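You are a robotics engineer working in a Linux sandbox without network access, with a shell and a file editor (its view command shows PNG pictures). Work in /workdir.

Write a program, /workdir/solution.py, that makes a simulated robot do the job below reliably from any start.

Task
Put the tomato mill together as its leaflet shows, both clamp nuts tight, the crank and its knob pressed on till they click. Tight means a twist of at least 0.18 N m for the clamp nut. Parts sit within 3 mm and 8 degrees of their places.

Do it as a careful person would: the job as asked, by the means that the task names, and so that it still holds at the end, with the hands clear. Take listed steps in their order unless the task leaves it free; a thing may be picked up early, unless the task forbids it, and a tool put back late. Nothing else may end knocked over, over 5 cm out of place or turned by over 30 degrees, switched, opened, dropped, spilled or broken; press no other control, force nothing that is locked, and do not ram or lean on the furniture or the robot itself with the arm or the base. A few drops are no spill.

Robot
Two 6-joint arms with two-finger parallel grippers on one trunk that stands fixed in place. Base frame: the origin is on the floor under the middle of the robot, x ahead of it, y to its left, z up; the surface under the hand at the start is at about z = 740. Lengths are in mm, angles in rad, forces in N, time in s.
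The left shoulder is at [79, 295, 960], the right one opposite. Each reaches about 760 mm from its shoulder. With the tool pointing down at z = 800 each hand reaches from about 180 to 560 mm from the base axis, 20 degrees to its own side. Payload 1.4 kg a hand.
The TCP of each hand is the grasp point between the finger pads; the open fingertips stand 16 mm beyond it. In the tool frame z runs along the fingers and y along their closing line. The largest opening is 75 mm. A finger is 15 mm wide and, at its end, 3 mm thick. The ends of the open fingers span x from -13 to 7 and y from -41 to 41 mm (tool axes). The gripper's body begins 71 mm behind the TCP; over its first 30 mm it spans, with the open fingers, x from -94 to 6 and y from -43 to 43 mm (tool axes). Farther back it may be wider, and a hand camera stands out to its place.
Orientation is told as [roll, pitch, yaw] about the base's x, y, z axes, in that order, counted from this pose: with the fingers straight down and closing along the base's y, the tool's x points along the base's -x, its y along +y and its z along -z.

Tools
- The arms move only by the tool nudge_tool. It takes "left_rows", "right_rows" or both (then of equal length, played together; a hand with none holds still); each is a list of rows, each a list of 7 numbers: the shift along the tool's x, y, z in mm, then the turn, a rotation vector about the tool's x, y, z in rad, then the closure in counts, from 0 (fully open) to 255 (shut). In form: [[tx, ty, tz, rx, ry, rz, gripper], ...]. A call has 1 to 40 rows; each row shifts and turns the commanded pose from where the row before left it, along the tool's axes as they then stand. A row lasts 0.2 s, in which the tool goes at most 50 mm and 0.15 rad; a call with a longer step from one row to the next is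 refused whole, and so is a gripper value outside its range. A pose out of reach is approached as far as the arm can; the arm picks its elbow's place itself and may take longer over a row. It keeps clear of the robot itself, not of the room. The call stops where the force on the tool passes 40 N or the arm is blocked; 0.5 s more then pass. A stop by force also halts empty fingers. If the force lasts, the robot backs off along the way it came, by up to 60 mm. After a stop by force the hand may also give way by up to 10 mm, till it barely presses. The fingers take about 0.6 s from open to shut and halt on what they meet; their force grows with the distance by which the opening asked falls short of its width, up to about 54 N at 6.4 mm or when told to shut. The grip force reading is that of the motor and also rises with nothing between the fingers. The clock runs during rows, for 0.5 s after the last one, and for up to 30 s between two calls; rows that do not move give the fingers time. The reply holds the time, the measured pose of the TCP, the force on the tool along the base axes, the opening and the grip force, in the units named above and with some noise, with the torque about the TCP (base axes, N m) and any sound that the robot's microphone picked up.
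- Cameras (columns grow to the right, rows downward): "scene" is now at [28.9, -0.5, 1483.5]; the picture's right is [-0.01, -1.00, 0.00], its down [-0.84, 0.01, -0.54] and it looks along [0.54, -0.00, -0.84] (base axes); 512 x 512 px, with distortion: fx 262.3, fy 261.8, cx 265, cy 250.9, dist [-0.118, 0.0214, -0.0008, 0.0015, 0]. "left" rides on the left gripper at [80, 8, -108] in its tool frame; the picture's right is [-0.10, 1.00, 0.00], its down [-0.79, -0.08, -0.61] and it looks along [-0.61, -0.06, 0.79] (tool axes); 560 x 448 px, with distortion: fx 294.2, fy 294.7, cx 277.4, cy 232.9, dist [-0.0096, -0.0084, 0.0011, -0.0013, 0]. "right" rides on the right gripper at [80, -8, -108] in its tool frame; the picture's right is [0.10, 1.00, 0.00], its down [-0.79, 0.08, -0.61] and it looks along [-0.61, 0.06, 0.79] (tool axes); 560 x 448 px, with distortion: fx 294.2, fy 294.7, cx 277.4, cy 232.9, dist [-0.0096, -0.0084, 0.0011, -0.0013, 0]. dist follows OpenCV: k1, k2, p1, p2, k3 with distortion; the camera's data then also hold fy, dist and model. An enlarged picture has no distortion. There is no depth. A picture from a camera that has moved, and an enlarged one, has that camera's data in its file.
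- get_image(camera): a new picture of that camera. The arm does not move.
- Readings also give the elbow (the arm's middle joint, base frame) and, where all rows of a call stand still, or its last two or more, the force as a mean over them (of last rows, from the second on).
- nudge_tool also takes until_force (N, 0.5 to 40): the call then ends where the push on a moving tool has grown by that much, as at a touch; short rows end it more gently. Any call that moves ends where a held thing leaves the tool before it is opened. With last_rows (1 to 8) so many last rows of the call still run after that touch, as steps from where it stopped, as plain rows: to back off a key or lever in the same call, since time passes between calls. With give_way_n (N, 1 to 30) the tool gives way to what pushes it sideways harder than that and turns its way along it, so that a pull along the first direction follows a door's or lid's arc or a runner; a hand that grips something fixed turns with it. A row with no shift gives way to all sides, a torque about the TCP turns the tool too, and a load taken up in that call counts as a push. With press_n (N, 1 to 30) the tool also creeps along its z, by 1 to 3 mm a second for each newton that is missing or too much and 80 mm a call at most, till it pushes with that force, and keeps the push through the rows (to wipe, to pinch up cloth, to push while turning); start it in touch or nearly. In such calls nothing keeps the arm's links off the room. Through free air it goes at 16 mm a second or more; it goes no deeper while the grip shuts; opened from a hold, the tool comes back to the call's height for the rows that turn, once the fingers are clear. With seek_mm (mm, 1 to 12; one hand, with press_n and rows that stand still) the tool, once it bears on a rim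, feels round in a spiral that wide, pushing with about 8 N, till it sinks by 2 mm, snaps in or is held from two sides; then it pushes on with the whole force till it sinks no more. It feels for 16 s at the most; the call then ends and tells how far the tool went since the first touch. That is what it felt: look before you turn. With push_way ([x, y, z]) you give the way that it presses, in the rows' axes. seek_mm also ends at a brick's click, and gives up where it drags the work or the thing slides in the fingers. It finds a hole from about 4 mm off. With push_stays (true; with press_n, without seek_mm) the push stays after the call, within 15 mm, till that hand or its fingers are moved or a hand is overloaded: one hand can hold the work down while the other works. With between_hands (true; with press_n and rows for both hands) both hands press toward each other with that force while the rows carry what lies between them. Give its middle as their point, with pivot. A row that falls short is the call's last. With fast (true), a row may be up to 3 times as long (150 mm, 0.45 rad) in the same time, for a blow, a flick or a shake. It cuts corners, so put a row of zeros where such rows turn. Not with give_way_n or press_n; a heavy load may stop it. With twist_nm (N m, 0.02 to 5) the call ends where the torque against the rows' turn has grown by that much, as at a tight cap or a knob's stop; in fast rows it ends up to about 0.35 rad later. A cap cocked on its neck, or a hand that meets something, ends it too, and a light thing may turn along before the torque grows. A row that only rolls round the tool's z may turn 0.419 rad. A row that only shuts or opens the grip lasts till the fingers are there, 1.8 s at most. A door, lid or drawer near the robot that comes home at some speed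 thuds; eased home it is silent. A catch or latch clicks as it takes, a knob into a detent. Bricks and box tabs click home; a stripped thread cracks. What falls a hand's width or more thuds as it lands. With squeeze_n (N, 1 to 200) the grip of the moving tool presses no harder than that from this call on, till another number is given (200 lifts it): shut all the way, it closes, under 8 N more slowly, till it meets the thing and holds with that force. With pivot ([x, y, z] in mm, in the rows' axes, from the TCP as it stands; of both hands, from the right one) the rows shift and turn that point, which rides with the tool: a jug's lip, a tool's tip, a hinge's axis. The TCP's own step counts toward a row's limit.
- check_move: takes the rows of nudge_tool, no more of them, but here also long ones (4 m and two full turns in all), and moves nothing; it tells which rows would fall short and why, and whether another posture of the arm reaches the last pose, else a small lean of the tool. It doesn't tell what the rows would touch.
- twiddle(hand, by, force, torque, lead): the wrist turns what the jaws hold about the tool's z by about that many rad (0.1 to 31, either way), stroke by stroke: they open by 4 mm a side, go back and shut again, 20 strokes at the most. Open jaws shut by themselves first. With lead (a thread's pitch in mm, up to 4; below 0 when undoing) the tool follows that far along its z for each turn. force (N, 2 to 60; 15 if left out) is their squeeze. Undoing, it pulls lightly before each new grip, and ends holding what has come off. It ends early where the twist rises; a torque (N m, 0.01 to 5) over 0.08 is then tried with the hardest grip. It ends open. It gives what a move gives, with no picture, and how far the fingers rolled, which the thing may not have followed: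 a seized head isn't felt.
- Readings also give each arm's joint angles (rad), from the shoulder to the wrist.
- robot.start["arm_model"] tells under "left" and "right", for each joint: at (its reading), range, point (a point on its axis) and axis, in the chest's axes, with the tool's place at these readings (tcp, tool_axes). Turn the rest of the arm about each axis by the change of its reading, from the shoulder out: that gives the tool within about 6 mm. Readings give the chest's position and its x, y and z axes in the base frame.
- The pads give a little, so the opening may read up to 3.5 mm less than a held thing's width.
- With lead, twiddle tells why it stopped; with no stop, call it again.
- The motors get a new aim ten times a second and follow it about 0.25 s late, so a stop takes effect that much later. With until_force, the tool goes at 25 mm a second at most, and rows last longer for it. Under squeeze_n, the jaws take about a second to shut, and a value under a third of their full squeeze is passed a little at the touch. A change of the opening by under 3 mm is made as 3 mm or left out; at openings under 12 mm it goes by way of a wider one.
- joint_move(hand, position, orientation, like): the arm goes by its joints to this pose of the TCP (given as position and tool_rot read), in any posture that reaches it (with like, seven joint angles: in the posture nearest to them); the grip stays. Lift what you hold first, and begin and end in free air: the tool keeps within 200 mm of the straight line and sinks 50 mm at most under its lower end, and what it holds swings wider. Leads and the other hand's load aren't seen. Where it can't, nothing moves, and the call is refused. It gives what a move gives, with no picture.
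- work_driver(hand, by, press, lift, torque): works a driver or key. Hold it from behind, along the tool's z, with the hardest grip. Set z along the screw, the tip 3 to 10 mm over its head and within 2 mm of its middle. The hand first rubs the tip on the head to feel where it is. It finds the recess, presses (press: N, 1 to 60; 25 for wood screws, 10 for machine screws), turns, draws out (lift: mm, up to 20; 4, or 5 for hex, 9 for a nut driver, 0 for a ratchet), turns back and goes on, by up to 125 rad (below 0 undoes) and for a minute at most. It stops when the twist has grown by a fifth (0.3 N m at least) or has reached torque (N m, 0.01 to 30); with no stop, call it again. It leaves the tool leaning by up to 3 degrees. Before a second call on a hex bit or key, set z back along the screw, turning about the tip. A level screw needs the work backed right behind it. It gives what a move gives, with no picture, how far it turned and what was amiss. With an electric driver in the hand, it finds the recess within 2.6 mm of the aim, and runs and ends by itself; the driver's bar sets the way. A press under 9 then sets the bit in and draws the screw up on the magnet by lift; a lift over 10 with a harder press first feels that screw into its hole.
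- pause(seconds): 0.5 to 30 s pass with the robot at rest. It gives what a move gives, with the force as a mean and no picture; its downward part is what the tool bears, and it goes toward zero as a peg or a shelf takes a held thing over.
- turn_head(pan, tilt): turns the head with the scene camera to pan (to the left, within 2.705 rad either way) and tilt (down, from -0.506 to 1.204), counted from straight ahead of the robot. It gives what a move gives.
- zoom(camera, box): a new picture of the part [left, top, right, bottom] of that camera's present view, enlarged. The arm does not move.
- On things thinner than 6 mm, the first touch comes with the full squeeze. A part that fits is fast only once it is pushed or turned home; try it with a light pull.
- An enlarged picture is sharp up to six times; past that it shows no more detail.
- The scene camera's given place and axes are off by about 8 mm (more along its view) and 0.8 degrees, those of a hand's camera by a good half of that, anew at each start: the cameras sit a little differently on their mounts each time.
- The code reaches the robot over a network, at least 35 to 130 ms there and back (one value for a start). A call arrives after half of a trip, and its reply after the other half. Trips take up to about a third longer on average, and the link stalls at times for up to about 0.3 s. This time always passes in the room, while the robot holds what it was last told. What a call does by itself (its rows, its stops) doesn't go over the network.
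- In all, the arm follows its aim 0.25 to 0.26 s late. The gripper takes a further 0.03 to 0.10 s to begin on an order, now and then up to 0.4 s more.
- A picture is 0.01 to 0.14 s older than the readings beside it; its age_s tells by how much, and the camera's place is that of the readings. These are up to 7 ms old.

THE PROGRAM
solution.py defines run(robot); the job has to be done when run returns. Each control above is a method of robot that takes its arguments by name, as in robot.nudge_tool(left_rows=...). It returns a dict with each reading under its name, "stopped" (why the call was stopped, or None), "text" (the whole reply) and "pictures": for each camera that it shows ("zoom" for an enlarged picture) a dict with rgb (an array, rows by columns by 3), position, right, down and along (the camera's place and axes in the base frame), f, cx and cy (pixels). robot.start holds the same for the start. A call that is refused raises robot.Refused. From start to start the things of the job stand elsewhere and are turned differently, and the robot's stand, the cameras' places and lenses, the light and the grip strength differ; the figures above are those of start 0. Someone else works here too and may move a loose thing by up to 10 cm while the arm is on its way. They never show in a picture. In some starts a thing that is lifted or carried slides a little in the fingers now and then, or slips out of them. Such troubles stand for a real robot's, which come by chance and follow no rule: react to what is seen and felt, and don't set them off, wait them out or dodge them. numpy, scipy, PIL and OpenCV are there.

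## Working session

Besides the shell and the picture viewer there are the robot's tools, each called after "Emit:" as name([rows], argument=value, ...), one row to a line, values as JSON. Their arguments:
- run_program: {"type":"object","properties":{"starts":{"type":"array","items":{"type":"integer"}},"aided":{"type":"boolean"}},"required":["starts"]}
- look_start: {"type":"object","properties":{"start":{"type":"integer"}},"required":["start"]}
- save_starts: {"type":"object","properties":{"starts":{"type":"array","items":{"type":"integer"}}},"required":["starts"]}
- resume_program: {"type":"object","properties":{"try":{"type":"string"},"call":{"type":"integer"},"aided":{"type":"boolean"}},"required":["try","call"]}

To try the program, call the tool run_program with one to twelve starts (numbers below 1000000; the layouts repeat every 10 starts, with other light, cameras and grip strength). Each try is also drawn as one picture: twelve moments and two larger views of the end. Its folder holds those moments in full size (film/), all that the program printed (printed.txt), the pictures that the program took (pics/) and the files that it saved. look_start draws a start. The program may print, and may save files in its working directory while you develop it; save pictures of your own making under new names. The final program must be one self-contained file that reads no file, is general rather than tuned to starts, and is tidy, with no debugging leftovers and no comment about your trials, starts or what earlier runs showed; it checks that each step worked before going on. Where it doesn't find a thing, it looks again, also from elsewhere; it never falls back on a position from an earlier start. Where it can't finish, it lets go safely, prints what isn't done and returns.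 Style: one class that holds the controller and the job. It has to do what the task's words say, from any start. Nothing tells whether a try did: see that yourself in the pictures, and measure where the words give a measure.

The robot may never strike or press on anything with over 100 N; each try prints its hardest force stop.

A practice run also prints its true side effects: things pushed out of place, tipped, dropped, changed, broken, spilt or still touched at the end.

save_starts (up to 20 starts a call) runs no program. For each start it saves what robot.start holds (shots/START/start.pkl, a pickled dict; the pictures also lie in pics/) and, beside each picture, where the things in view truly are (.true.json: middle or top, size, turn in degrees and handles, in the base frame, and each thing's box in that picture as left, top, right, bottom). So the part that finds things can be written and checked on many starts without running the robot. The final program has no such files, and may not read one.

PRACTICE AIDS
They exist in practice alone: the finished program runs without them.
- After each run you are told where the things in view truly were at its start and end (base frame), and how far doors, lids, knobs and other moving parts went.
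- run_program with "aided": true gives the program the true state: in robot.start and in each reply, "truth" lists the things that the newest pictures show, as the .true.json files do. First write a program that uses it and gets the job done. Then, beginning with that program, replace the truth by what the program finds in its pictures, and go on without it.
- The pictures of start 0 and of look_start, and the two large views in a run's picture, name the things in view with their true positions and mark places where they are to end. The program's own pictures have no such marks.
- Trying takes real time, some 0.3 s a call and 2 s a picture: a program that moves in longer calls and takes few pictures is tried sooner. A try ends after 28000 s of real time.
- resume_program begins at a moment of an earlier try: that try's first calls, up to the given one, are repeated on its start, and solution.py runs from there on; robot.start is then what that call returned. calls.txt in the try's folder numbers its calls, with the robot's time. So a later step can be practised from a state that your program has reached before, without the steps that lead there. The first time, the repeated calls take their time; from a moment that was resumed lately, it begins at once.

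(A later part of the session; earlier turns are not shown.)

```bash
cd /workdir && cat src/a_*.py src/b_*.py src/c_*.py
```

```text
"""Assembles the tomato mill with two soft arms, guided by the head camera and the hand cameras.

Lengths are in mm and poses are 4 x 4 matrices.  The "world" is the base frame as the head camera
sees it, with the table top at z = TABLE.  A part's own frame has its origin at the middle of its foot.
"""
from types import SimpleNamespace

import cv2
import numpy as np

TABLE = 740.0
HANDS = ("left", "right")
UP = np.array([0.0, 0.0, 1.0])
FINGERS_DOWN = np.diag([-1.0, 1.0, -1.0])
DEG = np.pi / 180


# ---------------------------------------------------------------- poses

def skew(v):
    return np.array([[0.0, -v[2], v[1]], [v[2], 0.0, -v[0]], [-v[1], v[0], 0.0]])


def rotation(vector):
    return cv2.Rodrigues(np.array(vector, float))[0]


def rotation_vector(matrix):
    half = np.array([matrix[2, 1] - matrix[1, 2], matrix[0, 2] - matrix[2, 0], matrix[1, 0] - matrix[0, 1]]) / 2
    sine = np.linalg.norm(half)
    return half * (np.arctan2(sine, (np.trace(matrix) - 1) / 2) / sine if sine > 1e-12 else 1.0)


def pose_of(position=(0, 0, 0), axes=np.eye(3)):
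    pose = np.eye(4)
    pose[:3, :3], pose[:3, 3] = axes, position
    return pose


def upright(position, yaw=0.0):
    return pose_of(position, rotation(UP * yaw))


def inverse(pose):
    return pose_of(-pose[:3, :3].T @ pose[:3, 3], pose[:3, :3].T)


def apply(pose, points):
    return np.asarray(points, float) @ pose[:3, :3].T + pose[:3, 3]


def shifted(pose, shift):
    return pose_of(pose[:3, 3] + shift, pose[:3, :3])


def displaced(pose, step):
    """The pose shifted by step[:3] and turned about its own origin by step[3:], both in outer axes."""
    return pose_of(pose[:3, 3] + step[:3], rotation(step[3:6]) @ pose[:3, :3])


def step_between(start, end):
    return np.r_[end[:3, 3] - start[:3, 3], rotation_vector(end[:3, :3] @ start[:3, :3].T)]


def yaw_of(pose):
    return np.arctan2(pose[1, 0], pose[0, 0])


def lean_of(pose):
    return np.arccos(np.clip(pose[2, 2], -1, 1))


def wrapped(angle, period=2 * np.pi):
    return (angle + period / 2) % period - period / 2


def tool_axes(yaw, tilt=0.0):
    """Fingers down, the camera looking toward yaw, and the fingertips swung that way by tilt."""
    return rotation(UP * yaw) @ rotation([0, -tilt, 0]) @ FINGERS_DOWN


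def unit(vectors):
    return vectors / np.maximum(np.linalg.norm(vectors, axis=-1, keepdims=True), 1e-12)


# ---------------------------------------------------------------- arm kinematics

JOINTS = [0, 1, 3, 4, 5, 6]
# What is learnt of each arm: joint offsets, a displacement of the tool and one of the shoulder.
ARM_SPREAD = np.r_[[2.5 * DEG] * 6, [5] * 3, [1.0 * DEG] * 3, [10] * 3, [0.7 * DEG] * 3]


def make_chain(model, chest):
    """The six joints of robot.start["arm_model"], in the base frame."""
    return SimpleNamespace(
        axes=unit(np.array(model["axis"], float)[JOINTS]) @ chest[:3, :3].T,
        points=apply(chest, np.array(model["point"])[JOINTS]),
        angles=np.array(model["at"], float)[JOINTS],
        limits=np.array(model["range"], float)[JOINTS],
        tool=chest @ pose_of(model["tcp"], nearest_rotation(np.array(model["tool_axes"]).T)))


def nearest_rotation(matrix):
    left, _, right = np.linalg.svd(matrix)
    return left @ right


def forward(chain, angles):
    """The tool's pose at these joint angles, and its Jacobian."""
    turn, shift = np.eye(3), np.zeros(3)
    axes, points = np.empty((6, 3)), np.empty((6, 3))
    for k in range(6):
        axes[k], points[k] = turn @ chain.axes[k], turn @ chain.points[k] + shift
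        turn = turn @ rotation(chain.axes[k] * (angles[k] - chain.angles[k]))
        shift = points[k] - turn @ chain.points[k]
    pose = pose_of(shift, turn) @ chain.tool
    return pose, np.vstack([np.cross(axes, pose[:3, 3] - points).T, axes.T])


def true_forward(chain, errors, angles):
    """Where the tool truly is at these joint readings, and the Jacobian of that by the arm's errors."""
    pose, jacobian = forward(chain, angles + errors[:6])
    pose = pose @ pose_of(errors[6:9], rotation(errors[9:12]))
    shoulder = pose_of(chain.points[0])
    pose = displaced(shoulder, errors[12:]) @ inverse(shoulder) @ pose
    by_tool, by_shoulder = np.zeros((6, 6)), np.eye(6)
    by_tool[:3, :3] = by_tool[3:, 3:] = pose[:3, :3]
    by_shoulder[:3, 3:] = -skew(pose[:3, 3] - chain.points[0])
    return pose, np.hstack([jacobian, by_tool, by_shoulder])


def rough_joints(chain, tools):
    """Joint angles for a stack of tool poses, in closed form; the elbow is left straight where out of reach."""
    base, shoulder, elbow, wrist, knuckle, roll = chain.points
    crossing = roll + chain.axes[5] * ((knuckle - roll) @ chain.axes[5])
    upper, fore, drop = (np.linalg.norm(v) for v in (elbow - shoulder, wrist - elbow, crossing - wrist))
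    straight = chain.angles[2] - np.arccos(unit(elbow - shoulder) @ unit(wrist - elbow))
    away = (tools @ np.r_[apply(inverse(chain.tool), crossing), 1])[..., :3] - base
    out, along, sense = unit(away * (1, 1, 0)), tools[..., :3, 2], np.sign(chain.axes[0][2])
    pitch = np.arctan2((along * out).sum(-1), -along[..., 2])
    ahead = out * np.cos(pitch)[..., None] + UP * np.sin(pitch)[..., None]
    far = (away * out).sum(-1) - np.linalg.norm((shoulder - base)[:2]) - drop * np.sin(pitch)
    high = away[..., 2] + base[2] - shoulder[2] + drop * np.cos(pitch)
    bend = np.arccos(np.clip((far ** 2 + high ** 2 - upper ** 2 - fore ** 2) / (2 * upper * fore), -1, 1))
    lift = np.arctan2(far, high) - np.arctan2(fore * np.sin(bend), upper + fore * np.cos(bend))
    return np.stack([
        sense * np.arctan2(out[..., 1], out[..., 0]), lift, bend + straight, np.pi - pitch - lift - bend - straight,
        np.pi / 2 - sense * np.arcsin(np.clip((along * np.cross(UP, out)).sum(-1), -1, 1)),
        -sense * np.arctan2(-(ahead * tools[..., :3, 1]).sum(-1), -(ahead * tools[..., :3, 0]).sum(-1))], -1)


def solve_joints(chain, goal, angles=None, errors=None):
    """Joint readings that bring the tool (as read, or with errors: truly) to the goal, or None."""
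    if angles is None:
        angles = np.maximum(rough_joints(chain, goal), [-np.pi, -np.pi, 0.6, -np.pi, -np.pi, -np.pi])
    for _ in range(25):
        pose, jacobian = forward(chain, angles) if errors is None else true_forward(chain, errors, angles)
        miss = step_between(pose, goal)
        if np.abs(miss[:3]).max() < 0.005 and np.abs(miss[3:]).max() < 2e-5:
            return angles
        change = np.linalg.lstsq(jacobian[:, :6], miss, rcond=None)[0]
        angles = angles + change * min(1.0, 0.5 / np.abs(change).max())
        if angles[2] < 0.26:
            break
    return None


# ---------------------------------------------------------------- cameras

def camera_pose(picture):
    axes = np.array([picture["right"], picture["down"], picture["along"]], float).T
    return pose_of(picture["position"], nearest_rotation(axes))


def make_view(picture, pose):
    """A picture with its lens and its camera's pose; `clear` marks the pixels that may be used."""
    rgb = np.asarray(picture["rgb"], np.float32)
    return SimpleNamespace(
        rgb=rgb, pose=pose, clear=np.ones(rgb.shape[:2], np.float32), cache={},
        focal=np.array([picture["f"], picture.get("fy", picture["f"])], float),
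        centre=np.array([picture["cx"], picture["cy"]], float),
        distortion=np.array(picture.get("dist", np.zeros(5)), float))


def project(view, points):
    local = (np.asarray(points, float) - view.pose[:3, 3]) @ view.pose[:3, :3]
    flat = local[..., :2] / np.maximum(local[..., 2:], 1.0)
    if view.distortion.any():
        k1, k2, p1, p2, k3 = view.distortion
        x, y = flat[..., 0], flat[..., 1]
        r2 = np.minimum(x * x + y * y, 3.0)
        gain = 1 + r2 * (k1 + r2 * (k2 + r2 * k3))
        flat = np.stack([x * gain + 2 * p1 * x * y + p2 * (r2 + 2 * x * x),
                         y * gain + 2 * p2 * x * y + p1 * (r2 + 2 * y * y)], -1)
    return flat * view.focal + view.centre


def on_level(view, pixels, height):
    """The points at this height that the pixels look at."""
    pixels = np.asarray(pixels, float)
    flat = cv2.undistortPoints(((pixels - view.centre) / view.focal).reshape(-1, 1, 2), np.eye(3), view.distortion)
    rays = np.c_[flat[:, 0], np.ones(len(flat))] @ view.pose[:3, :3].T
    points = view.pose[:3, 3] + rays * (height - view.pose[2, 3]) / rays[:, 2:]
    return points.reshape(pixels.shape[:-1] + (3,))


def box_around(view, points, size):
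    """The box of a picture of this size (rows, columns) to enlarge for seeing these points."""
    size, pixels = np.array(size[::-1]), project(view, points)
    low, high = np.clip(pixels.min(0), 0, size), np.clip(pixels.max(0), 0, size)
    half = size * max(((high - low) / size).max(), 1 / 5) / 2
    middle = np.clip((low + high) / 2, half, size - half)
    return [int(round(edge)) for edge in np.r_[middle - half, middle + half]]


def sample(image, pixels, border=cv2.BORDER_CONSTANT):
    grid = np.asarray(pixels, np.float32)
    values = cv2.remap(image, grid.reshape(len(grid), -1, 2), None, cv2.INTER_LINEAR, borderMode=border)
    return values.reshape(grid.shape[:-1] + image.shape[2:])


def blurred(image, sigma):
    return cv2.GaussianBlur(image, (0, 0), sigma)


def pixels_per_mm(view, point):
    return view.focal[0] / max((point - view.pose[:3, 3]) @ view.pose[:3, 2], 1.0)


def redness(rgb):
    return (rgb[..., 0] - rgb[..., 1]) / (rgb[..., 0] + rgb[..., 1] + 20)


def mosaic(views):
    """One view made of overlapping enlargements taken from the same place."""
    focal = min(view.focal[0] for view in views)
    low = np.min([-view.centre / view.focal for view in views], 0) * focal
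    high = np.max([(view.clear.shape[::-1] - view.centre) / view.focal for view in views], 0) * focal
    grid = np.stack(np.meshgrid(np.arange(low[0], high[0]), np.arange(low[1], high[1])), -1) / focal
    total, weight = np.zeros(grid.shape[:2] + (3,), np.float32), np.zeros(grid.shape[:2], np.float32)
    for view in views:
        pixels = grid * view.focal + view.centre
        inside = np.pad(np.ones(np.array(view.clear.shape) - 4, np.uint8), 2)
        share = sample(cv2.distanceTransform(inside, cv2.DIST_C, 3), pixels)
        total += sample(view.rgb, pixels) * share[..., None]
        weight += share
    whole = make_view({"rgb": total / np.maximum(weight, 1e-6)[..., None], "f": focal, "cx": -low[0], "cy": -low[1]},
                      views[0].pose)
    whole.clear = (weight > 4).astype(np.float32)
    return whole


# ---------------------------------------------------------------- outlines and their fit to a picture

def path(corners, spacing=2.0, closed=False):
    """Points along a chain of straight edges, each with its direction: rows of six numbers."""
    corners = np.array(list(corners) + list(corners[:1]) * closed, float)
    run = np.r_[0, np.cumsum(np.linalg.norm(np.diff(corners, axis=0), axis=1))]
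    count = max(2, int(round(run[-1] / spacing)))
    at = (np.arange(count) + 0.5) * run[-1] / count
    edge = np.searchsorted(run, at) - 1
    direction = unit(np.diff(corners, axis=0))[edge]
    return np.hstack([corners[edge] + direction * (at - run[edge])[:, None], direction])


def ring(radius, z, x=0.0, count=None):
    """Points on a level circle, whose radius may be a function of the angle."""
    count = count or int(np.clip(radius * 3 + 12, 16, 100))

    def at(angle):
        r = radius(angle) if callable(radius) else radius
        return np.c_[x + r * np.cos(angle), r * np.sin(angle), np.full(count, z)]

    angles = (np.arange(count) + 0.5) * 2 * np.pi / count
    return np.hstack([at(angles), unit(at(angles + 1e-3) - at(angles - 1e-3))])


def hexagon(radius, z, spacing=1.0):
    return path([(radius * np.cos(a), radius * np.sin(a), z) for a in np.arange(6) * 60 * DEG], spacing, True)


def rectangle(x0, x1, half_width, z, spacing=2.0):
    return path([(x0, -half_width, z), (x1, -half_width, z), (x1, half_width, z), (x0, half_width, z)], spacing, True)


def rounded(z, radius, side=1):
    """The profile of an upper edge (or, with side -1, a lower one) that is rounded off."""
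    return [(radius * (np.cos(a) - 1), z + side * radius * (np.sin(a) - 1)) for a in np.linspace(0, np.pi / 2, 13)]


def shape(edges=(), posts=(), rims=(), solids=()):
    """What shows of a thing.

    edges: sharp edges.  posts: upright cylinders (x, radius, z0, z1), seen by their two sides.
    rims: bodies seen by their silhouettes, each as its ground plan (anticlockwise) and its profile of (outward, z).
    solids: what hides edges, as (z0, z1, test of x and y).
    """
    return SimpleNamespace(edges=list(edges), posts=list(posts), rims=list(rims), solids=list(solids))


def joined(*shapes):
    return shape(*(sum((getattr(s, kind) for s in shapes), []) for kind in ("edges", "posts", "rims", "solids")))


def tube(radius, z0, z1, x=0.0, bore=-1.0):
    return z0, z1, lambda u, v: np.abs(np.hypot(u - x, v) - (radius + bore) / 2) < (radius - bore) / 2 - 0.15


def slab(x0, x1, half_width, z0, z1):
    return z0, z1, lambda u, v: (u > x0 + 0.15) & (u < x1 - 0.15) & (np.abs(v) < half_width - 0.15)


def hidden(solids, points, eye):
    """Which points one of the solids hides from an eye above them."""
    result = np.zeros(len(points), bool)
    slope = (eye - points)[:, :2] / np.maximum(eye[2] - points[:, 2:], 1.0)
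    for z0, z1, inside in solids:
        rise = np.linspace(z0, z1, int((z1 - z0) / 2) + 2)[None, :] - points[:, 2:]
        passes = inside(points[:, :1] + slope[:, :1] * rise, points[:, 1:2] + slope[:, 1:] * rise)
        result |= (passes & (rise > 0.3)).any(1)
    return result


def outline(form, pose, eye, covers=()):
    """World points and directions of the edges that the eye sees; covers are (shape, pose) in front."""
    local = apply(inverse(pose), eye)
    rows = list(form.edges)
    for x, radius, z0, z1 in form.posts:
        away = np.hypot(local[0] - x, local[1])
        if away > 0.12 * local[2]:
            for angle in np.arctan2(local[1], local[0] - x) + np.array([-1, 1]) * np.arccos(min(radius / away, 1)):
                foot = np.array([x + radius * np.cos(angle), radius * np.sin(angle), 0])
                rows.append(path([foot + UP * z0, foot + UP * z1], max(1.0, (z1 - z0) / 20)))
    for plan, profile in form.rims:
        profile, outward = np.array(profile, float), np.cross(plan[:, 3:], UP)
        beyond = ((plan[:, :3] - local) * outward).sum(1)[:, None] + profile[:, 0]
        widest = profile[np.arctan2(beyond, local[2] - profile[:, 1]).argmax(1)]
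        rows.append(np.c_[plan[:, :2] + outward[:, :2] * widest[:, :1], widest[:, 1], plan[:, 3:]])
    rows = np.vstack(rows)
    points = apply(pose, rows[:, :3])
    seen = ~hidden(form.solids, rows[:, :3], local)
    for cover, cover_pose in covers:
        seen &= ~hidden(cover.solids, apply(inverse(cover_pose), points), apply(inverse(cover_pose), eye))
    return points[seen], rows[seen, 3:] @ pose[:3, :3].T


def in_picture(view, points, directions):
    """Pixels of edge points, and the edges' normals in the picture."""
    pixels = project(view, points)
    along = unit(project(view, points + 0.1 * directions) - pixels)
    return pixels, along[:, ::-1] * [1, -1]


def edge_image(view):
    """Smoothed brightness and redness, and the slope that noise alone gives them."""
    if "edges" not in view.cache:
        bright = blurred(view.rgb.mean(2), 1.0)
        red = blurred(np.maximum(redness(blurred(view.rgb, 0.7)) - 0.08, 0), 0.8)
        image = np.dstack([22 * np.sqrt(bright + 8), 220 * red])
        slopes = [cv2.Sobel(image, -1, *order, scale=1 / 8) for order in ((1, 0), (0, 1))]
        size = np.sqrt((slopes[0] ** 2 + slopes[1] ** 2).sum(2))[view.clear > 0.5]
        view.cache["edges"] = image, slopes, max(float(np.percentile(size, 40)) if size.size else 1.0, 0.2)
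    return view.cache["edges"]


def direction_field(view, sigma):
    """Per pixel, the doubled angle of the edge there, as a vector that is long where the edge is plain."""
    sigma = round(max(sigma, 0.5) * 2) / 2
    if sigma not in view.cache:
        _, (gx, gy), noise = edge_image(view)
        energy = (gx * gx + gy * gy).sum(2)
        scale = view.clear / (0.4 * energy + blurred(energy, 2.0) + (3 * noise) ** 2)
        field = np.dstack([(gx * gx - gy * gy).sum(2) * scale, (2 * gx * gy).sum(2) * scale])
        view.cache[sigma] = blurred(field, sigma) * float(np.hypot(1, sigma / 1.3))
    return view.cache[sigma]


def match_grid(view, form, pose, reach, step, covers=()):
    """How well the outline meets edges at each level shift within reach: the shifts and their scores."""
    ticks = np.arange(-int(reach / step), int(reach / step) + 1) * step
    shifts = np.stack(np.meshgrid(ticks, ticks, indexing="ij"), -1).reshape(-1, 2)
    points, directions = outline(form, pose, view.pose[:3, 3], covers)
    if len(points) < 5:
        return shifts, np.zeros(len(shifts))
    pixels, normals = in_picture(view, points, directions)
    flow = np.stack([project(view, points + axis) - pixels for axis in np.eye(3)[:2]]).astype(np.float32)
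    spots = (shifts.astype(np.float32) @ flow.reshape(2, -1)).reshape(len(shifts), -1, 2) + pixels.astype(np.float32)
    field = direction_field(view, 0.5 * step * pixels_per_mm(view, points.mean(0)))
    doubled = np.c_[normals[:, 0] ** 2 - normals[:, 1] ** 2, 2 * normals[:, 0] * normals[:, 1]].astype(np.float32)
    return shifts, sample(field, spots).reshape(len(shifts), -1) @ doubled.ravel() / len(points)


def best_match(view, form, pose, reach, turns=(0.0,), covers=()):
    """The level shift and the turn about its own axis at which a thing's outline meets the most edges."""
    step = max(1.5 / pixels_per_mm(view, pose[:3, 3]), reach / 25)
    best, best_score = pose, -1.0
    for turn in turns:
        turned = pose @ upright((0, 0, 0), turn)
        shifts, scores = match_grid(view, form, turned, reach, step, covers)
        if scores.max() > best_score:
            best, best_score = shifted(turned, np.r_[shifts[scores.argmax()], 0]), scores.max()
    return best, best_score


def edges_across(view, pixels, normals, reach):
    """Along each normal: where edges of that direction cross it (in pixels), and how plain they are."""
    _, (gx, gy), noise = edge_image(view)
    ticks = np.arange(-reach - 0.5, reach + 0.6, 0.5)
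    along = normals[:, ::-1] * [-1, 1]
    spots = pixels[:, None] + ticks[None, :, None] * normals[:, None]
    sx, sy = (sum(sample(g, spots + side * along[:, None]) for side in (-2, 0, 2)) / 3 for g in (gx, gy))
    across = np.linalg.norm(sx * normals[:, None, :1] + sy * normals[:, None, 1:], axis=2)
    aside = np.linalg.norm(sx * along[:, None, :1] + sy * along[:, None, 1:], axis=2)[:, 1:-1]
    before, here, after = across[:, :-2], across[:, 1:-1], across[:, 2:]
    peak = (here >= before) & (here > after) & (here > 1.5 * noise) & (here > 2.2 * aside)
    places = ticks[1:-1] + 0.25 * np.clip((after - before) / np.maximum(2 * here - before - after, 1e-6), -1, 1)
    return places, peak * here ** 2 / (here ** 2 + (3 * noise) ** 2), here


def refine(view, form, pose, spread, covers=(), slack=1.0):
    """Draws an outline onto the picture's edges; spread tells how far each of the six freedoms may be off.

    Gives the pose, the share of the outline that lies on edges, the number of its points in sight and the
    covariance of the pose.
    """
    start, spread = pose, np.maximum(np.array(spread, float), 1e-6)
    scale = pixels_per_mm(view, pose[:3, 3])
    fine = max(0.7, 0.16 * scale)
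    for width in np.geomspace(max(slack * scale, 1.5 * fine), fine, 5):
        points, directions = outline(form, pose, view.pose[:3, 3], covers)
        pixels, normals = in_picture(view, points, directions)
        seen = sample(view.clear, pixels) > 0.99 if len(points) else np.zeros(0, bool)
        if seen.sum() < 8:
            return SimpleNamespace(pose=start, share=0.0, count=0, covariance=np.diag(spread ** 2))
        points, pixels, normals = points[seen], pixels[seen], normals[seen]
        by_shift = np.stack([((project(view, points + 0.1 * axis) - pixels) * normals).sum(1) * 10
                             for axis in np.eye(3)], 1)
        jacobian = np.hstack([by_shift, np.cross(points - pose[:3, 3], by_shift)])
        places, plain, steep = edges_across(view, pixels, normals, np.ceil(3.5 * width))
        step, so_far = np.zeros(6), step_between(start, pose)
        for _ in range(4):
            near = plain * np.exp(-0.5 * ((places - (jacobian @ step)[:, None]) / width) ** 2)
            pull = near * np.sqrt(steep)
            aim = (pull * places).sum(1) / (pull.sum(1) + 1e-9)
            weight = near.sum(1) / (near.sum(1) + 0.3) / (1.5 * width) ** 2
            information = jacobian.T @ (jacobian * weight[:, None]) + np.diag(spread ** -2)
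            step = np.linalg.solve(information, jacobian.T @ (weight * aim) - so_far / spread ** 2)
        pose = displaced(pose, step)
    return SimpleNamespace(pose=pose, share=float(near.max(1).mean()), count=len(points),
                           covariance=np.linalg.inv(information))


# ---------------------------------------------------------------- the mill's parts and the fingers

STUD = 97.0     # from the bowl's axis to each stud
PITCH = 1.0     # of the studs' thread
CRANK_ARM = 56.0


def knurled(radius, z):
    return ring(lambda a: radius - 0.85 * np.clip(1 - (wrapped(a, 45 * DEG) / (10.7 * DEG)) ** 2, 0, 1), z, count=64)


def blade(start):
    def at(radius, share):
        angle = (start + 140 * share) * DEG
        return radius * np.cos(angle), radius * np.sin(angle), 2 + 20.3 * share ** 1.9

    return [path([at(12, 0), at(45, 0)]), path([at(12, 1), at(45, 1)]),
            path([at(46, share) for share in np.linspace(0, 1, 30)], 2.5)]


def tab(side):
    plan = path([(side * x, side * y, 0) for x, y in ((88, -13), (110, -13), (110, 13), (88, 13))])
    return shape([ring(2, 130, side * STUD)], [(side * STUD, 2.8, 113, 128)],
                 [(plan, rounded(108, 0.7, -1) + rounded(112, 0.7))],
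                 [tube(2.8, 112, 129, side * STUD), slab(side * STUD - 12.6, side * STUD + 12.6, 12.6, 108.5, 111.5)])


def fingers(width, tool):
    """The fingers and their slide as a cover: something that hides edges."""
    solids = [slab(-10, 94, 50, 62, 66)]
    for z in range(-16, 64, 8):
        back, thick = 8 + 0.85 * (z + 24), np.interp(z + 8, (-16, 12, 40, 64), (3.5, 8.5, 20.5, 33))
        solids.append((z, z + 8, lambda u, v, back=back, thick=thick:
                       (u > -8) & (u < back) & (np.abs(np.abs(v) - (width + thick) / 2 - 0.5) < thick / 2)))
    return shape(solids=solids), tool @ pose_of(axes=FINGERS_DOWN)


def finger_edges(width):
    edges = []
    for side in (-1, 1):
        for corners, spacing in (([(6.5, 2.07, 15), (6.5, 6.9, -12), (6.5, 18.6, -40)], 2.0),
                                 ([(6.5, 0.6, 14.45), (6.5, 1.6, 14.45)], 0.17),
                                 ([(5, 0, 16), (-6.2, 0, 16), (-36, 0, -24)], 2.0)):
            edges.append(path([(x, side * (width / 2 + out), z) for x, out, z in corners], spacing))
    return shape(edges)


def kind(round_part, rest=shape(), stand_in=shape(), **facts):
    """round_part looks the same however the thing is turned; in a search, stand_in takes the place of the rest.

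    period: the turn in degrees after which it looks the same again; keyed: whether that turn matters in the mill.
    bulk: upright cylinders (x, y, radius, top) that enclose it.  plain: the least match that counts as seeing it.
    width, grip: its width in the fingers, and the height of their tips above its foot.
    tilt: how far the tool may lean while fitting it.  seat: the height of its foot in the finished mill.
    entry: how far above its seat it first meets what takes it.  loose: how far above its seat it stops sliding.
    peg: the part that enters its hole.  guide: a part that stays in sight beside it while it is lowered.
    """
    facts = {"period": 0, "keyed": False, "loose": 0, "peg": None, "guide": "bowl", **facts, "bulk": np.array(facts["bulk"], float)}
    return SimpleNamespace(core=joined(round_part, stand_in), form=joined(round_part, rest),
                           height=facts["bulk"][:, 3].max(), **facts)


KINDS = {
    "bowl": kind(
        shape([ring(87.05, 109.8), ring(85.25, 111), ring(43.85, 43), ring(50.8, 43)],
              solids=[tube(r + 2.4, z, z + 1, bore=r) for z in range(48, 109, 2) for r in [51.6 + (z - 47) * 0.54]]),
        joined(tab(-1), tab(1)),
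        period=180, plain=0.28, width=26, grip=104,
        bulk=[(x, y, 10, top) for r, top in ((79, 111), (66, 85)) for x, y in ring(r, 0, count=30)[:, :2]]
        + [(x, 0, radius, top) for x in (-STUD, STUD) for radius, top in ((18, 112), (4, 130))]
        + [(0, y, 13, 112) for y in range(100, 181, 16)]),
    "disc": kind(
        shape([ring(49.9, 3), ring(4.5, 23)], [(0, 6, 4, 20)], solids=[tube(6, 3, 20.5), tube(50, 0, 2.8)]),
        plain=0.48, width=12, grip=9, tilt=20, seat=43, entry=6, bulk=[(0, 0, 50, 3), (0, 0, 6, 23)]),
    "paddle": kind(
        shape([ring(10.95, 25)], [(0, 5, 30, 82), (0, 11, 14, 24), (0, 4.7, 84, 94)],
              solids=[tube(5, 25, 83), tube(4.3, 83, 94.5), tube(11, 0, 24.8)]),
        shape(blade(0) + blade(180) + [hexagon(3.57, 97)]), shape([ring(3.3, 97)]),
        period=180, keyed=True, plain=0.44, width=10, grip=62, tilt=45, seat=46, entry=20, peg="disc",
        bulk=[(0, 0, 46, 22), (0, 0, 6, 97)]),
    "bar": kind(
        shape([ring(8.1, 4.7)]),
        shape([rectangle(-110, 110, 14, 4.7, 4.0), ring(3.6, 4.7, -STUD), ring(3.6, 4.7, STUD)],
              solids=[(0, 4.7, lambda u, v: (np.abs(u) < 110) & (np.abs(v) < 13.9) & (np.hypot(u, v) > 8.2)
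                       & (np.hypot(np.abs(u) - STUD, v) > 3.7))]),
        period=180, keyed=True, plain=0.5, width=28, grip=-5, tilt=45, seat=112.5, entry=30.5,
        bulk=[(x, 0, 17, 5) for x in range(-96, 97, 16)]),
    "bush": kind(
        shape([ring(12, 17), ring(5.47, 17), ring(12, 8), ring(7.75, 0)], [(0, 12, 8, 17)],
              solids=[tube(12, 8, 17, bore=5.5), tube(7.75, 0, 8, bore=5.5)]),
        plain=0.65, width=24, grip=9, tilt=20, seat=109.5, entry=33.5, peg="paddle", guide="bar",
        bulk=[(0, 0, 12, 17)]),
    "nut": kind(
        shape([ring(3.25, 15)], solids=[tube(13.2, 5.1, 14), tube(12.2, 14, 14.8)]),
        shape([knurled(13, 15), knurled(13.97, 14), knurled(13.97, 5)]), shape([ring(13.6, 14), ring(13.6, 5)]),
        period=45, plain=0.6, width=27.5, grip=3.5, tilt=0, seat=117.5, entry=12.5, loose=6, peg="bowl", guide="bar",
        bulk=[(0, 0, 14, 15)]),
    "crank": kind(
        shape([], [(0, 11, 7, 13)], [(ring(10.95, 0), [(0, 0)] + rounded(16, 2))], [tube(10.7, 0.5, 15)]),
        shape([hexagon(5.15, 16), ring(3, 27, CRANK_ARM)], [(CRANK_ARM, 4, 7, 24)],
              [(path([(12, -8, 0), (66, -8, 0), (66, 8, 0), (12, 8, 0)]), rounded(0, 1.5, -1) + rounded(6, 1.5))],
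              [slab(0, 65.6, 7.6, 1, 5), tube(4, 5, 24.5, CRANK_ARM)]), shape([ring(4.7, 16)]),
        period=360, keyed=True, plain=0.47, width=21, grip=6.5, tilt=15, seat=129, entry=14, loose=4,
        peg="paddle", guide="bush", bulk=[(0, 0, 11, 16), (CRANK_ARM, 0, 4, 27)] + [(x, 0, 10, 6) for x in range(16, 61, 11)]),
    "knob": kind(
        shape([ring(10.95, 0)], [(0, 10.95, 1, 20)], [(ring(13.9, 0), [(-3, 22), (0, 28.2)] + rounded(40, 5.9))],
              [tube(10.9, 0, 22), tube(13.4, 28, 35)]),
        plain=0.56, width=28, grip=21, tilt=15, seat=135, entry=21, loose=6, peg="crank", guide="crank",
        bulk=[(0, 0, 14, 40)]),
}
```

```bash
cd /workdir && cat src/d_*.py src/e_*.py src/f_*.py src/m_*.py
```

```text
# ---------------------------------------------------------------- finding the parts

BAR_REST = 12.0     # the bar lies on two wooden blocks


def candidates(view, form, height, area, count):
    """The places within the area (x0, x1, y0, y1) where an outline meets the most edges."""
    x0, x1, y0, y1 = area
    places, scores = [], []
    for x in np.arange(x0 + 45, x1 + 45, 90):
        for y in np.arange(y0 + 45, y1 + 45, 90):
            shifts, score = match_grid(view, form, upright((x, y, height)), 45, 1.5)
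            places.append(shifts + (x, y))
            scores.append(score)
    places, scores = np.vstack(places), np.concatenate(scores)
    for _ in range(count):
        place = places[scores.argmax()]
        scores[np.abs(places - place).max(1) < 8] = -np.inf
        yield upright(np.r_[place, height])


def colour_at(view, pose, points):
    return np.median(sample(view.rgb, project(view, apply(pose, points[:, :3]))), 0)


def colours_fit(view, name, pose):
    """Tells the small round parts from each other and from the food on the white board."""
    if name not in ("nut", "knob", "bush"):
        return True
    top, middle = (colour_at(view, pose, ring(radius, KINDS[name].height)) for radius in (8.5, 1))
    if (redness(top) > 0.11) == (name == "bush") or (middle[0] < 0.65 * top[0]) == (name == "knob"):
        return False
    if "table" not in view.cache:
        view.cache["table"] = np.median(view.rgb[view.clear > 0.5][::7])
    return name != "knob" or colour_at(view, pose, ring(26, 0)).mean() < 1.5 * view.cache["table"]


def turns_of(name):
    part = KINDS[name]
    return np.arange(0, max(part.period, 1), {"bar": 1, "bowl": 1.5, "crank": 2}.get(name, 5)) * DEG


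def turns_within(part, degrees):
    """The turns to try for a part whose own turn is roughly known; a nut's never is."""
    degrees = degrees if part.period > 90 else part.period / 2
    return np.arange(-degrees, degrees + 1, 1.5) * DEG


def find(view, name, area, height=TABLE):
    """Likely poses of a part that stands at this height within the area, as (score, pose), the best first."""
    part, found = KINDS[name], []
    for pose in candidates(view, part.core, height, area, 4 if name in ("bowl", "disc") else 25):
        if colours_fit(view, name, pose):
            pose, _ = best_match(view, part.form, pose, 2.5, turns_of(name))
            pose = refine(view, part.form, pose, [2, 2, 0, 0, 0, 3 * DEG * bool(part.period)], slack=1.5).pose
            found.append((best_match(view, part.form, pose, 0)[1], pose))
    return sorted(found, key=lambda entry: -entry[0])


def with_handle_left(view, pose):
    """The bowl's pose, turned so that its y axis points along the red handle."""
    handle = path([(0, 115, 108), (0, 180, 108)])
    return max((pose, pose @ upright((0, 0, 0), np.pi)), key=lambda p: redness(colour_at(view, p, handle)))


# ---------------------------------------------------------------- calibration on the table's grain

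MAP_CORNER = np.array([190.0, -470.0])
MAP_POINTS = np.dstack([np.mgrid[:570, :900].transpose(1, 2, 0) + MAP_CORNER, np.full((570, 900), TABLE)])
HEAD_SPREAD = np.r_[[10] * 3, [0.8 * DEG] * 3]
PLAY_SPREAD = np.r_[[0.5] * 3, [0.12 * DEG] * 3]     # what one picture's pose may differ from the arm's model


def table_grain(view, covers=()):
    """The fine pattern of the bare table as seen from above, a pixel to the mm, and where it is known."""
    smooth = blurred(view.rgb, 1.5)
    grey = np.log(smooth.mean(2) + 5)
    tint = (smooth[..., 0] - smooth[..., 2]) / (smooth.sum(2) + 10)
    slope = np.hypot(cv2.Sobel(grey, -1, 1, 0), cv2.Sobel(grey, -1, 0, 1)) / 8
    pixels = project(view, MAP_POINTS)
    coarse = MAP_POINTS[3::6, 3::6]
    free = (view.pose[2, 3] - TABLE > 0.5 * np.linalg.norm(coarse - view.pose[:3, 3], axis=2)).ravel()
    for cover, pose in covers:
        free &= ~hidden(cover.solids, apply(inverse(pose), coarse.reshape(-1, 3)), apply(inverse(pose), view.pose[:3, 3]))
    even = cv2.erode(((slope < 0.02) * view.clear).astype(np.float32), np.ones((7, 7)), borderValue=0)
    known = (sample(even, pixels) > 0.99) & np.kron(free.reshape(coarse.shape[:2]), np.ones((6, 6), bool))
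    middle = known & (np.abs(MAP_POINTS[..., 1]) < 260) & (MAP_POINTS[..., 0] > 230)
    grey, tint = sample(grey, pixels), sample(blurred(tint, 1.5), pixels)
    if middle.any():
        known &= (np.abs(tint - np.median(tint[middle])) < 0.04) & (np.abs(grey - np.median(grey[middle]) + 0.15) < 0.55)
    known = cv2.erode(known.astype(np.float32), np.ones((3, 3)))

    def mean_around(image, sigma):
        return blurred(image * known, sigma) / (blurred(known, sigma) + 1e-3)

    grain = sample(blurred(np.log(view.rgb.mean(2) + 5), 0.7), pixels)
    grain -= grain.max()
    grain = mean_around(grain, 1.3) - mean_around(grain, 5)
    return np.clip(grain - mean_around(grain, 5), -0.03, 0.03) * known, known


def grain_matches(seen, chart, reach):
    """Patches of one view of the grain that are found again in the chart: their places in both."""
    half = 20
    size = 2 * half + 1
    usable = np.minimum(cv2.blur(seen[1], (size, size)), cv2.blur(chart[1], (size, size))) > 0.7
    margin, pairs = half + reach, []
    for i in range(margin, usable.shape[0] - margin, 16):
        for j in range(margin, usable.shape[1] - margin, 16):
            if usable[i, j]:
                score = cv2.matchTemplate(chart[0][i - margin:i + margin + 1, j - margin:j + margin + 1],
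                                          seen[0][i - half:i + half + 1, j - half:j + half + 1], cv2.TM_CCOEFF_NORMED)
                a, b = np.unravel_index(score.argmax(), score.shape)
                if score[a, b] > 0.4 and min(a, b) > 0 and max(a, b) < 2 * reach:
                    fine = [(s[2] - s[0]) / (4 * s[1] - 2 * s[0] - 2 * s[2] + 1e-9)
                            for s in (score[a - 1:a + 2, b], score[a, b - 1:b + 2])]
                    pairs.append([MAP_POINTS[i, j], MAP_POINTS[i + a - reach, j + b - reach] + np.r_[fine, 0]])
    pairs = np.array(pairs).reshape(-1, 2, 3)
    if len(pairs) >= 12:
        warp, agree = cv2.findHomography(pairs[:, 0, :2], pairs[:, 1, :2], cv2.RANSAC, 1.5, maxIters=5000)
        if warp is not None and agree.sum() >= 12:
            pairs = pairs[agree.ravel() > 0][::int(agree.sum() / 50) + 1]
            pairs[:, 1, :2] = cv2.perspectiveTransform(pairs[None, :, 0, :2], warp)[0]
            return pairs
    return pairs[:0]


def on_table(view, pixels, pivot):
    """Where pixels meet the table, and how that changes as the camera is displaced about the pivot."""
    points = on_level(view, pixels, TABLE)
    rays = points - view.pose[:3, 3]
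    along_table = np.concatenate([np.tile(np.eye(2), (len(rays), 1, 1)), -rays[:, :2, None] / rays[:, 2:, None]], 2)
    turned = np.cross((points - pivot)[:, None], along_table)
    return points[:, :2].ravel(), np.concatenate([along_table, turned], 2).reshape(-1, 6)


def lens_at(view, pose):
    return SimpleNamespace(focal=view.focal, centre=view.centre, distortion=view.distortion, pose=pose)


def adjust(head, arms, sightings):
    """Corrects the head camera and the arms so that all cameras see the table's grain in the same places.

    A sighting holds the pixels of the same spots in a hand's picture and in the head's.
    """
    size = len(ARM_SPREAD)
    spread = np.r_[HEAD_SPREAD, np.tile(ARM_SPREAD, len(arms))]
    state = np.concatenate([head.errors] + [arm.errors for arm in arms])
    for width in (30, 10, 3, 1, 0.6, 0.6):
        information, pull, plays = np.diag(spread ** -2), -state / spread ** 2, []
        above = lens_at(head.first_view, displaced(head.given, state[:6]))
        for sighting in sightings:
            arm = arms[sighting.hand]
            columns = np.r_[:6, 6 + size * sighting.hand:6 + size * (sighting.hand + 1)]
            tool, by_errors = true_forward(arm.chain, state[columns[6:]], sighting.angles)
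            tool = displaced(tool, sighting.play)
            near, by_tool = on_table(lens_at(sighting.lens, tool @ arm.mount), sighting.pixels, tool[:3, 3])
            far, by_head = on_table(above, sighting.head_pixels, above.pose[:3, 3])
            miss = far - near
            weight = 1 / (1 + (miss / width) ** 2) / 0.7 ** 2
            jacobian = np.hstack([by_tool, -by_head, by_tool @ by_errors])
            block, push = jacobian.T @ (jacobian * weight[:, None]), jacobian.T @ (weight * miss)
            own = np.linalg.inv(block[:6, :6] + np.diag(PLAY_SPREAD ** -2))
            alone, coupling = own @ (push[:6] - sighting.play / PLAY_SPREAD ** 2), own @ block[:6, 6:]
            information[np.ix_(columns, columns)] += block[6:, 6:] - block[6:, :6] @ coupling
            pull[columns] += push[6:] - block[6:, :6] @ alone
            plays.append((sighting, alone, coupling, columns))
            sighting.miss = float(np.median(np.abs(miss)))
        change = np.linalg.solve(information, pull)
        state = state + change
        for sighting, alone, coupling, columns in plays:
            sighting.play = sighting.play + alone - coupling @ change[columns]
    head.errors = state[:6]
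    for k, arm in enumerate(arms):
        arm.errors = state[6 + size * k:6 + size * (k + 1)]


def true_mount(views, given_mount, width):
    """Where a hand's camera truly sits on the tool, from where its views show the open fingers."""
    form, steps = finger_edges(width), []
    for view in views:
        view = SimpleNamespace(**{**vars(view), "pose": given_mount, "cache": {}})
        pose, _ = max((best_match(view, form, pose_of((0, 0, z)), 14) for z in range(-12, 13, 3)), key=lambda m: m[1])
        for _ in range(2):
            pose = refine(view, form, pose_of(pose[:3, 3]), [4] * 3 + [0.5 * DEG] * 3, slack=1.5).pose
        steps.append(step_between(np.eye(4), pose))
    return inverse(displaced(np.eye(4), np.median(steps, 0))) @ given_mount


# ---------------------------------------------------------------- reach and room

LEAST_ELBOW = 0.78      # a straighter arm doesn't follow its readings
GAPE = 22.0             # how much wider than a part the fingers come down over it


def hand_spheres(width):
    """Spheres (x, y, z, radius) in the tool's frame that enclose fingers, gripper and camera."""
    spheres = [(87, 0, -117, 28), (55, 0, -118, 14), (25, 0, -118, 14), (-44, 0, -125, 38), (-44, 0, -160, 38)]
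    spheres += [(x, y, -82, 19) for x in (-10, -33, -56, -79) for y in (-30, 0, 30)]
    for z, back, radius in ((13, -6, 3), (5, -12, 4), (-5, -20, 5), (-20, -30, 7), (-38, -42, 10), (-56, -56, 14)):
        spheres += [(x, side * (width / 2 + radius * 0.8), z, radius)
                    for x in np.linspace(7 - radius, back, 4) for side in (-1, 1)]
    return np.array(spheres, float)


def part_spheres(part, hold):
    """Spheres round the underside of a part that has this pose in the tool's frame."""
    points = np.vstack([ring(radius - 3, 3, count=12)[:, :3] + (x, y, 0) for x, y, radius, _ in part.bulk])
    return np.c_[apply(hold, points), np.full(len(points), 3.0)]


def bulk_at(part, pose):
    """The part's enclosing cylinders in the world."""
    return np.c_[apply(pose, part.bulk[:, :3] * (1, 1, 0))[:, :2], part.bulk[:, 2], part.bulk[:, 3] + pose[2, 3]]


def clearance(tools, spheres, obstacles):
    """For each of a stack of tool poses, the least gap between the spheres and the obstacles."""
    gaps = []
    for tool in tools:
        centres = apply(tool, spheres[:, :3])
        aside = np.linalg.norm(centres[:, None, :2] - obstacles[:, :2], axis=2) - obstacles[:, 2]
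        above = centres[:, 2:] - obstacles[:, 3]
        gap = np.where((aside > 0) & (above > 0), np.hypot(aside, above), np.maximum(aside, above)).min(1)
        gap = np.minimum(gap, np.maximum(centres[:, 0] - 160, centres[:, 2] - 900))     # the robot's own plate
        gap[0] = min(gap[0], centres[0, 2] - TABLE - 15)                                # the camera over the table
        gaps.append((gap - spheres[:, 3]).min())
    return np.array(gaps)


def level_gap(bulk, obstacles):
    """The least gap between two sets of cylinders as seen from above."""
    return (np.linalg.norm(bulk[:, None, :2] - obstacles[:, :2], axis=2) - bulk[:, 2:3] - obstacles[:, 2]).min()


def joint_room(arm, tools):
    """For a stack of true tool poses, how far (rad) the nearest joint is from its limit."""
    shoulder = pose_of(arm.chain.points[0])
    plain = shoulder @ inverse(displaced(shoulder, arm.errors[12:])) @ tools @ pose_of(-arm.errors[6:9])
    angles = rough_joints(arm.chain, plain)
    low, high = arm.chain.limits.T + np.abs(arm.errors[:6]) * [[1], [-1]] + [[0.06], [-0.06]]
    low[2] = LEAST_ELBOW
    return np.minimum(angles - low, high - angles).min(-1)


def grasp_at(part, place, yaw, tilt):
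    """The tool's pose for gripping a part whose foot is at this place."""
    axes, ahead = tool_axes(yaw, tilt), 5 * np.clip(tilt / (25 * DEG), -1, 1)
    tip = place + UP * (part.grip + (6.5 - abs(ahead)) * abs(np.sin(tilt)))
    return pose_of(tip - axes @ (ahead, 0, 16), axes)


def tab_grasp(side, tilt):
    """The tool's pose in the bowl's frame for gripping one of its two tabs from outside."""
    return grasp_at(KINDS["bowl"], np.array([side * 106.0, 0, 0]), (side + 1) * np.pi / 2, tilt)


def raised(tools, height):
    return tools + np.outer([0, 0, height, 0], [0, 0, 0, 1])


def grasp_costs(arm, tools, rise, spheres, obstacles):
    """How awkward each of these grasps is, coming down on it from `rise` above; infinite if it can't be."""
    room = np.minimum(joint_room(arm, tools), joint_room(arm, raised(tools, rise)))
    costs, able = np.full(len(tools), np.inf), np.flatnonzero(room > 0)
    gaps = clearance(tools[able], spheres, obstacles)
    roll = rough_joints(arm.chain, tools[able])[:, 5]
    costs[able] = np.where(gaps > 5, 4 * roll ** 2 + 30 * np.maximum(0.2 - room[able], 0) + np.maximum(20 - gaps, 0), np.inf)
    return costs


def drawn_in(arm, tool):
    """The pose itself, or the nearest one toward the shoulder that the arm can take."""
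    inward = unit((arm.chain.points[0] - tool[:3, 3]) * (1, 1, 0))
    for k in range(25):
        pose = displaced(tool, np.r_[3 * k * inward, k * DEG * np.cross(UP, inward)])
        if joint_room(arm, pose) > 0:
            break
    return pose


def joint_route(chain, stations, pace=34.0):
    """Postures, one a row, that lead through these ones with the joints turning evenly."""
    route = []
    for start, end in zip(stations, stations[1:]):
        poses = [forward(chain, posture)[0] for posture in np.linspace(start, end, 7)]
        steps = np.array([step_between(a, b) for a, b in zip(poses, poses[1:])])
        longest = max(np.linalg.norm(steps[:, :3], axis=1).max(), 280 * np.linalg.norm(steps[:, 3:], axis=1).max())
        route += list(np.linspace(start, end, int(6 * longest / pace) + 2)[1:])
    return route


# ---------------------------------------------------------------- the robot and its job

WORK_PLACE = upright((400, 0, TABLE), -90 * DEG)    # here each hand reaches one stud from straight above
SEARCH_AREA = (225, 720, -470, 380)
FREE_LAG = np.r_[[2.0] * 3, [0.5 * DEG] * 3]        # how far friction alone keeps the tool from its aim
STIFFNESS = np.array([80e3, 80e3, 80e3, 10e3, 10e3, 10e3])      # of the joints, in N mm to the rad
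TRIALS = ((0, 0), (0, 0), (1.2, 0), (-1.2, 0), (0, 1), (0, -1), (2.3, 0), (-2.3, 0), (0, 2), (0, -2))
STROKE = 109 * DEG      # how far the wrist turns to either side
NUT_TWIST = 0.28        # N m, well over the 0.18 that count as tight


class MillAssembler:
    """The controller of both arms, and the job.  A step that has failed raises RuntimeError."""

    def __init__(self, robot):
        self.robot = robot
        self.reading = robot.start
        self.head = SimpleNamespace(errors=np.zeros(6), first_view=None, given=None, bare=None)
        self.sightings = []
        self.things = {name: SimpleNamespace(name=name, kind=name.split()[0], part=KINDS[name.split()[0]],
                                             pose=None, hold=None, seat=None, in_bowl=None, turned=0.0, done=False)
                       for name in ("bowl", "disc", "paddle", "bar", "bush", "nut 1", "nut 2", "crank", "knob")}
        self.bowl = self.things["bowl"]
        self.work_place = WORK_PLACE
        self.blocks = np.zeros((0, 4))
        chest = pose_of(self.reading["chest position"], nearest_rotation(np.array(self.reading["chest axes"]).T))
        self.arms = []
        for name, side in zip(HANDS, (1, -1)):
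            arm = SimpleNamespace(name=name, side=side, errors=np.zeros(len(ARM_SPREAD)), closure=0, held=None,
                                  parked=False, chain=make_chain(self.reading["arm_model"][name], chest))
            arm.aim = self.read_pose(arm)
            arm.mount = arm.given_mount = inverse(arm.aim) @ camera_pose(self.reading["pictures"][name])
            self.arms.append(arm)

    # ------------------------------------------------------------ readings

    def read(self, arm, what):
        return np.array(self.reading[f"{arm.name}_{what}"], float)

    def read_pose(self, arm):
        roll, pitch, yaw = self.read(arm, "tool_rot")
        axes = rotation([0, 0, yaw]) @ rotation([0, pitch, 0]) @ rotation([roll, 0, 0]) @ FINGERS_DOWN
        return pose_of(self.read(arm, "position"), axes)

    def angles(self, arm, read_pose=None):
        """The joint angles, taken from the pose as read, which is steadier than their own readings."""
        rough = self.read(arm, "joint angles")[JOINTS]
        fine = solve_joints(arm.chain, self.read_pose(arm) if read_pose is None else read_pose, rough)
        return rough if fine is None else fine

    def tool(self, arm, read_pose=None):
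        """Where the tool truly is."""
        return true_forward(arm.chain, arm.errors, self.angles(arm, read_pose))[0]

    def width(self, arm):
        return float(self.read(arm, "gripper_width"))

    # ------------------------------------------------------------ moving

    def posture(self, arm, tool):
        angles = solve_joints(arm.chain, tool, errors=arm.errors)
        if angles is None or (angles < arm.chain.limits[:, 0]).any() or (angles > arm.chain.limits[:, 1]).any():
            raise RuntimeError(f"the {arm.name} hand can't reach {tool[:3, 3].round()}")
        return angles

    def send(self, arm, postures, **options):
        """Aims the joints at these postures, one a row.  Gives False if a twist that was asked for ends it."""
        arm.parked = False
        for first in range(0, len(postures), 40):
            rows, aim = [], arm.aim
            for posture in postures[first:first + 40]:
                pose = forward(arm.chain, posture)[0]
                step, aim = inverse(aim) @ pose, pose
                rows.append(np.r_[step[:3, 3], rotation_vector(step[:3, :3])].round(6).tolist() + [arm.closure])
            self.reading = self.robot.nudge_tool(**{f"{arm.name}_rows": rows}, **options)
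            stop = self.reading["stopped"]
            arm.aim = self.read_pose(arm) if stop else aim
            if stop and "twist_nm" in options and "torque" in stop:
                return False
            if stop:
                raise RuntimeError(f"the {arm.name} hand was {stop}")
        return True

    def set_fingers(self, arm, width, **options):
        arm.closure = int(round(255 * np.clip(1 - width / 75, 0, 1)))
        self.reading = self.robot.nudge_tool(**{f"{arm.name}_rows": [[0] * 6 + [arm.closure]]}, **options)

    def nudge(self, arm, steps, **options):
        """Displaces the aim by each of these steps in turn, all counted from where it is now."""
        aim = self.tool(arm, arm.aim)
        return self.send(arm, [self.posture(arm, displaced(aim, np.asarray(step, float))) for step in steps], **options)

    def glide(self, arm, goal, pace=12.0, gain=1.0):
        """Moves the aim in a straight line by as much as the tool is off the goal."""
        step = gain * step_between(self.tool(arm), goal)
        count = int(max(np.linalg.norm(step[:3]), 150 * np.linalg.norm(step[3:])) / pace) + 1
        self.nudge(arm, [step * (k + 1) / count for k in range(count)])

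    def twist(self, arm, angle, **options):
        """Turns the tool about the upright through its grasp point."""
        turns = np.linspace(0, angle, int(abs(angle) / 0.14) + 2)[1:]
        return self.nudge(arm, [(0, 0, 0, 0, 0, turn) for turn in turns], **options)

    def lag(self, arm):
        """The step from the tool to its aim."""
        return step_between(self.tool(arm), self.tool(arm, arm.aim))

    def ease_off(self, arm):
        """Takes the aim back to the tool, so that the arm pushes on nothing."""
        self.send(arm, joint_route(arm.chain, [self.angles(arm, arm.aim), self.angles(arm)], 12))

    def trim_aim(self, arm):
        """Corrects the reckoning of the aim: in free air, it is never far from the tool."""
        read = self.read_pose(arm)
        arm.aim = displaced(read, np.clip(step_between(read, arm.aim), -FREE_LAG, FREE_LAG))

    def settle(self, arm, goal, within=1.0, tries=4):
        """Works off what the joints' friction has left of the way to the goal."""
        for _ in range(tries):
            miss = step_between(self.tool(arm), goal)
            if np.linalg.norm(miss[:3]) < within:
                break
            self.glide(arm, goal, gain=min(0.9, 4 / np.linalg.norm(miss[:3])))

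    def obstacles(self, *without):
        """Cylinders round all that stands on the table, but for the things named."""
        return np.vstack([self.blocks, [(0, 0, 1, 0)]] + [
            bulk_at(thing.part, thing.pose) for thing in self.things.values()
            if thing.pose is not None and thing.hold is None and thing.name not in without])

    def travel(self, arm, goal):
        """Takes the hand to the goal through free air, over whatever stands in the way."""
        start = self.tool(arm, arm.aim)
        spheres, obstacles = hand_spheres(self.width(arm)), self.obstacles()
        if arm.held:
            spheres = np.vstack([spheres, part_spheres(arm.held.part, arm.held.hold)])
        wanted = min(22.0, *(clearance([start, goal], spheres, obstacles) - 2))
        for height in (0, 850, 890, 930, 970, 1010):
            over = [drawn_in(arm, raised(end, height - end[2, 3])) for end in (start, goal) if end[2, 3] < height]
            route = joint_route(arm.chain, [self.posture(arm, pose) for pose in [start, *over, goal]])
            tools = [true_forward(arm.chain, arm.errors, posture)[0] for posture in route]
            if clearance(tools, spheres, obstacles).min() >= wanted:
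                break
        before = route[-2] if len(route) > 1 else self.angles(arm, arm.aim)
        route[-1:] = [before + share * (route[-1] - before) for share in (0.65, 0.92, 1.0)]
        self.send(arm, route)
        self.trim_aim(arm)

    def park(self, arm):
        """Takes the hand aside, out of the other's way and out of the head's view."""
        if not arm.parked:
            self.travel(arm, pose_of((250, 450 * arm.side, 1000), tool_axes(30 * DEG * arm.side)))
            arm.parked = True

    def other(self, arm):
        return self.arms[arm is self.arms[0]]
```

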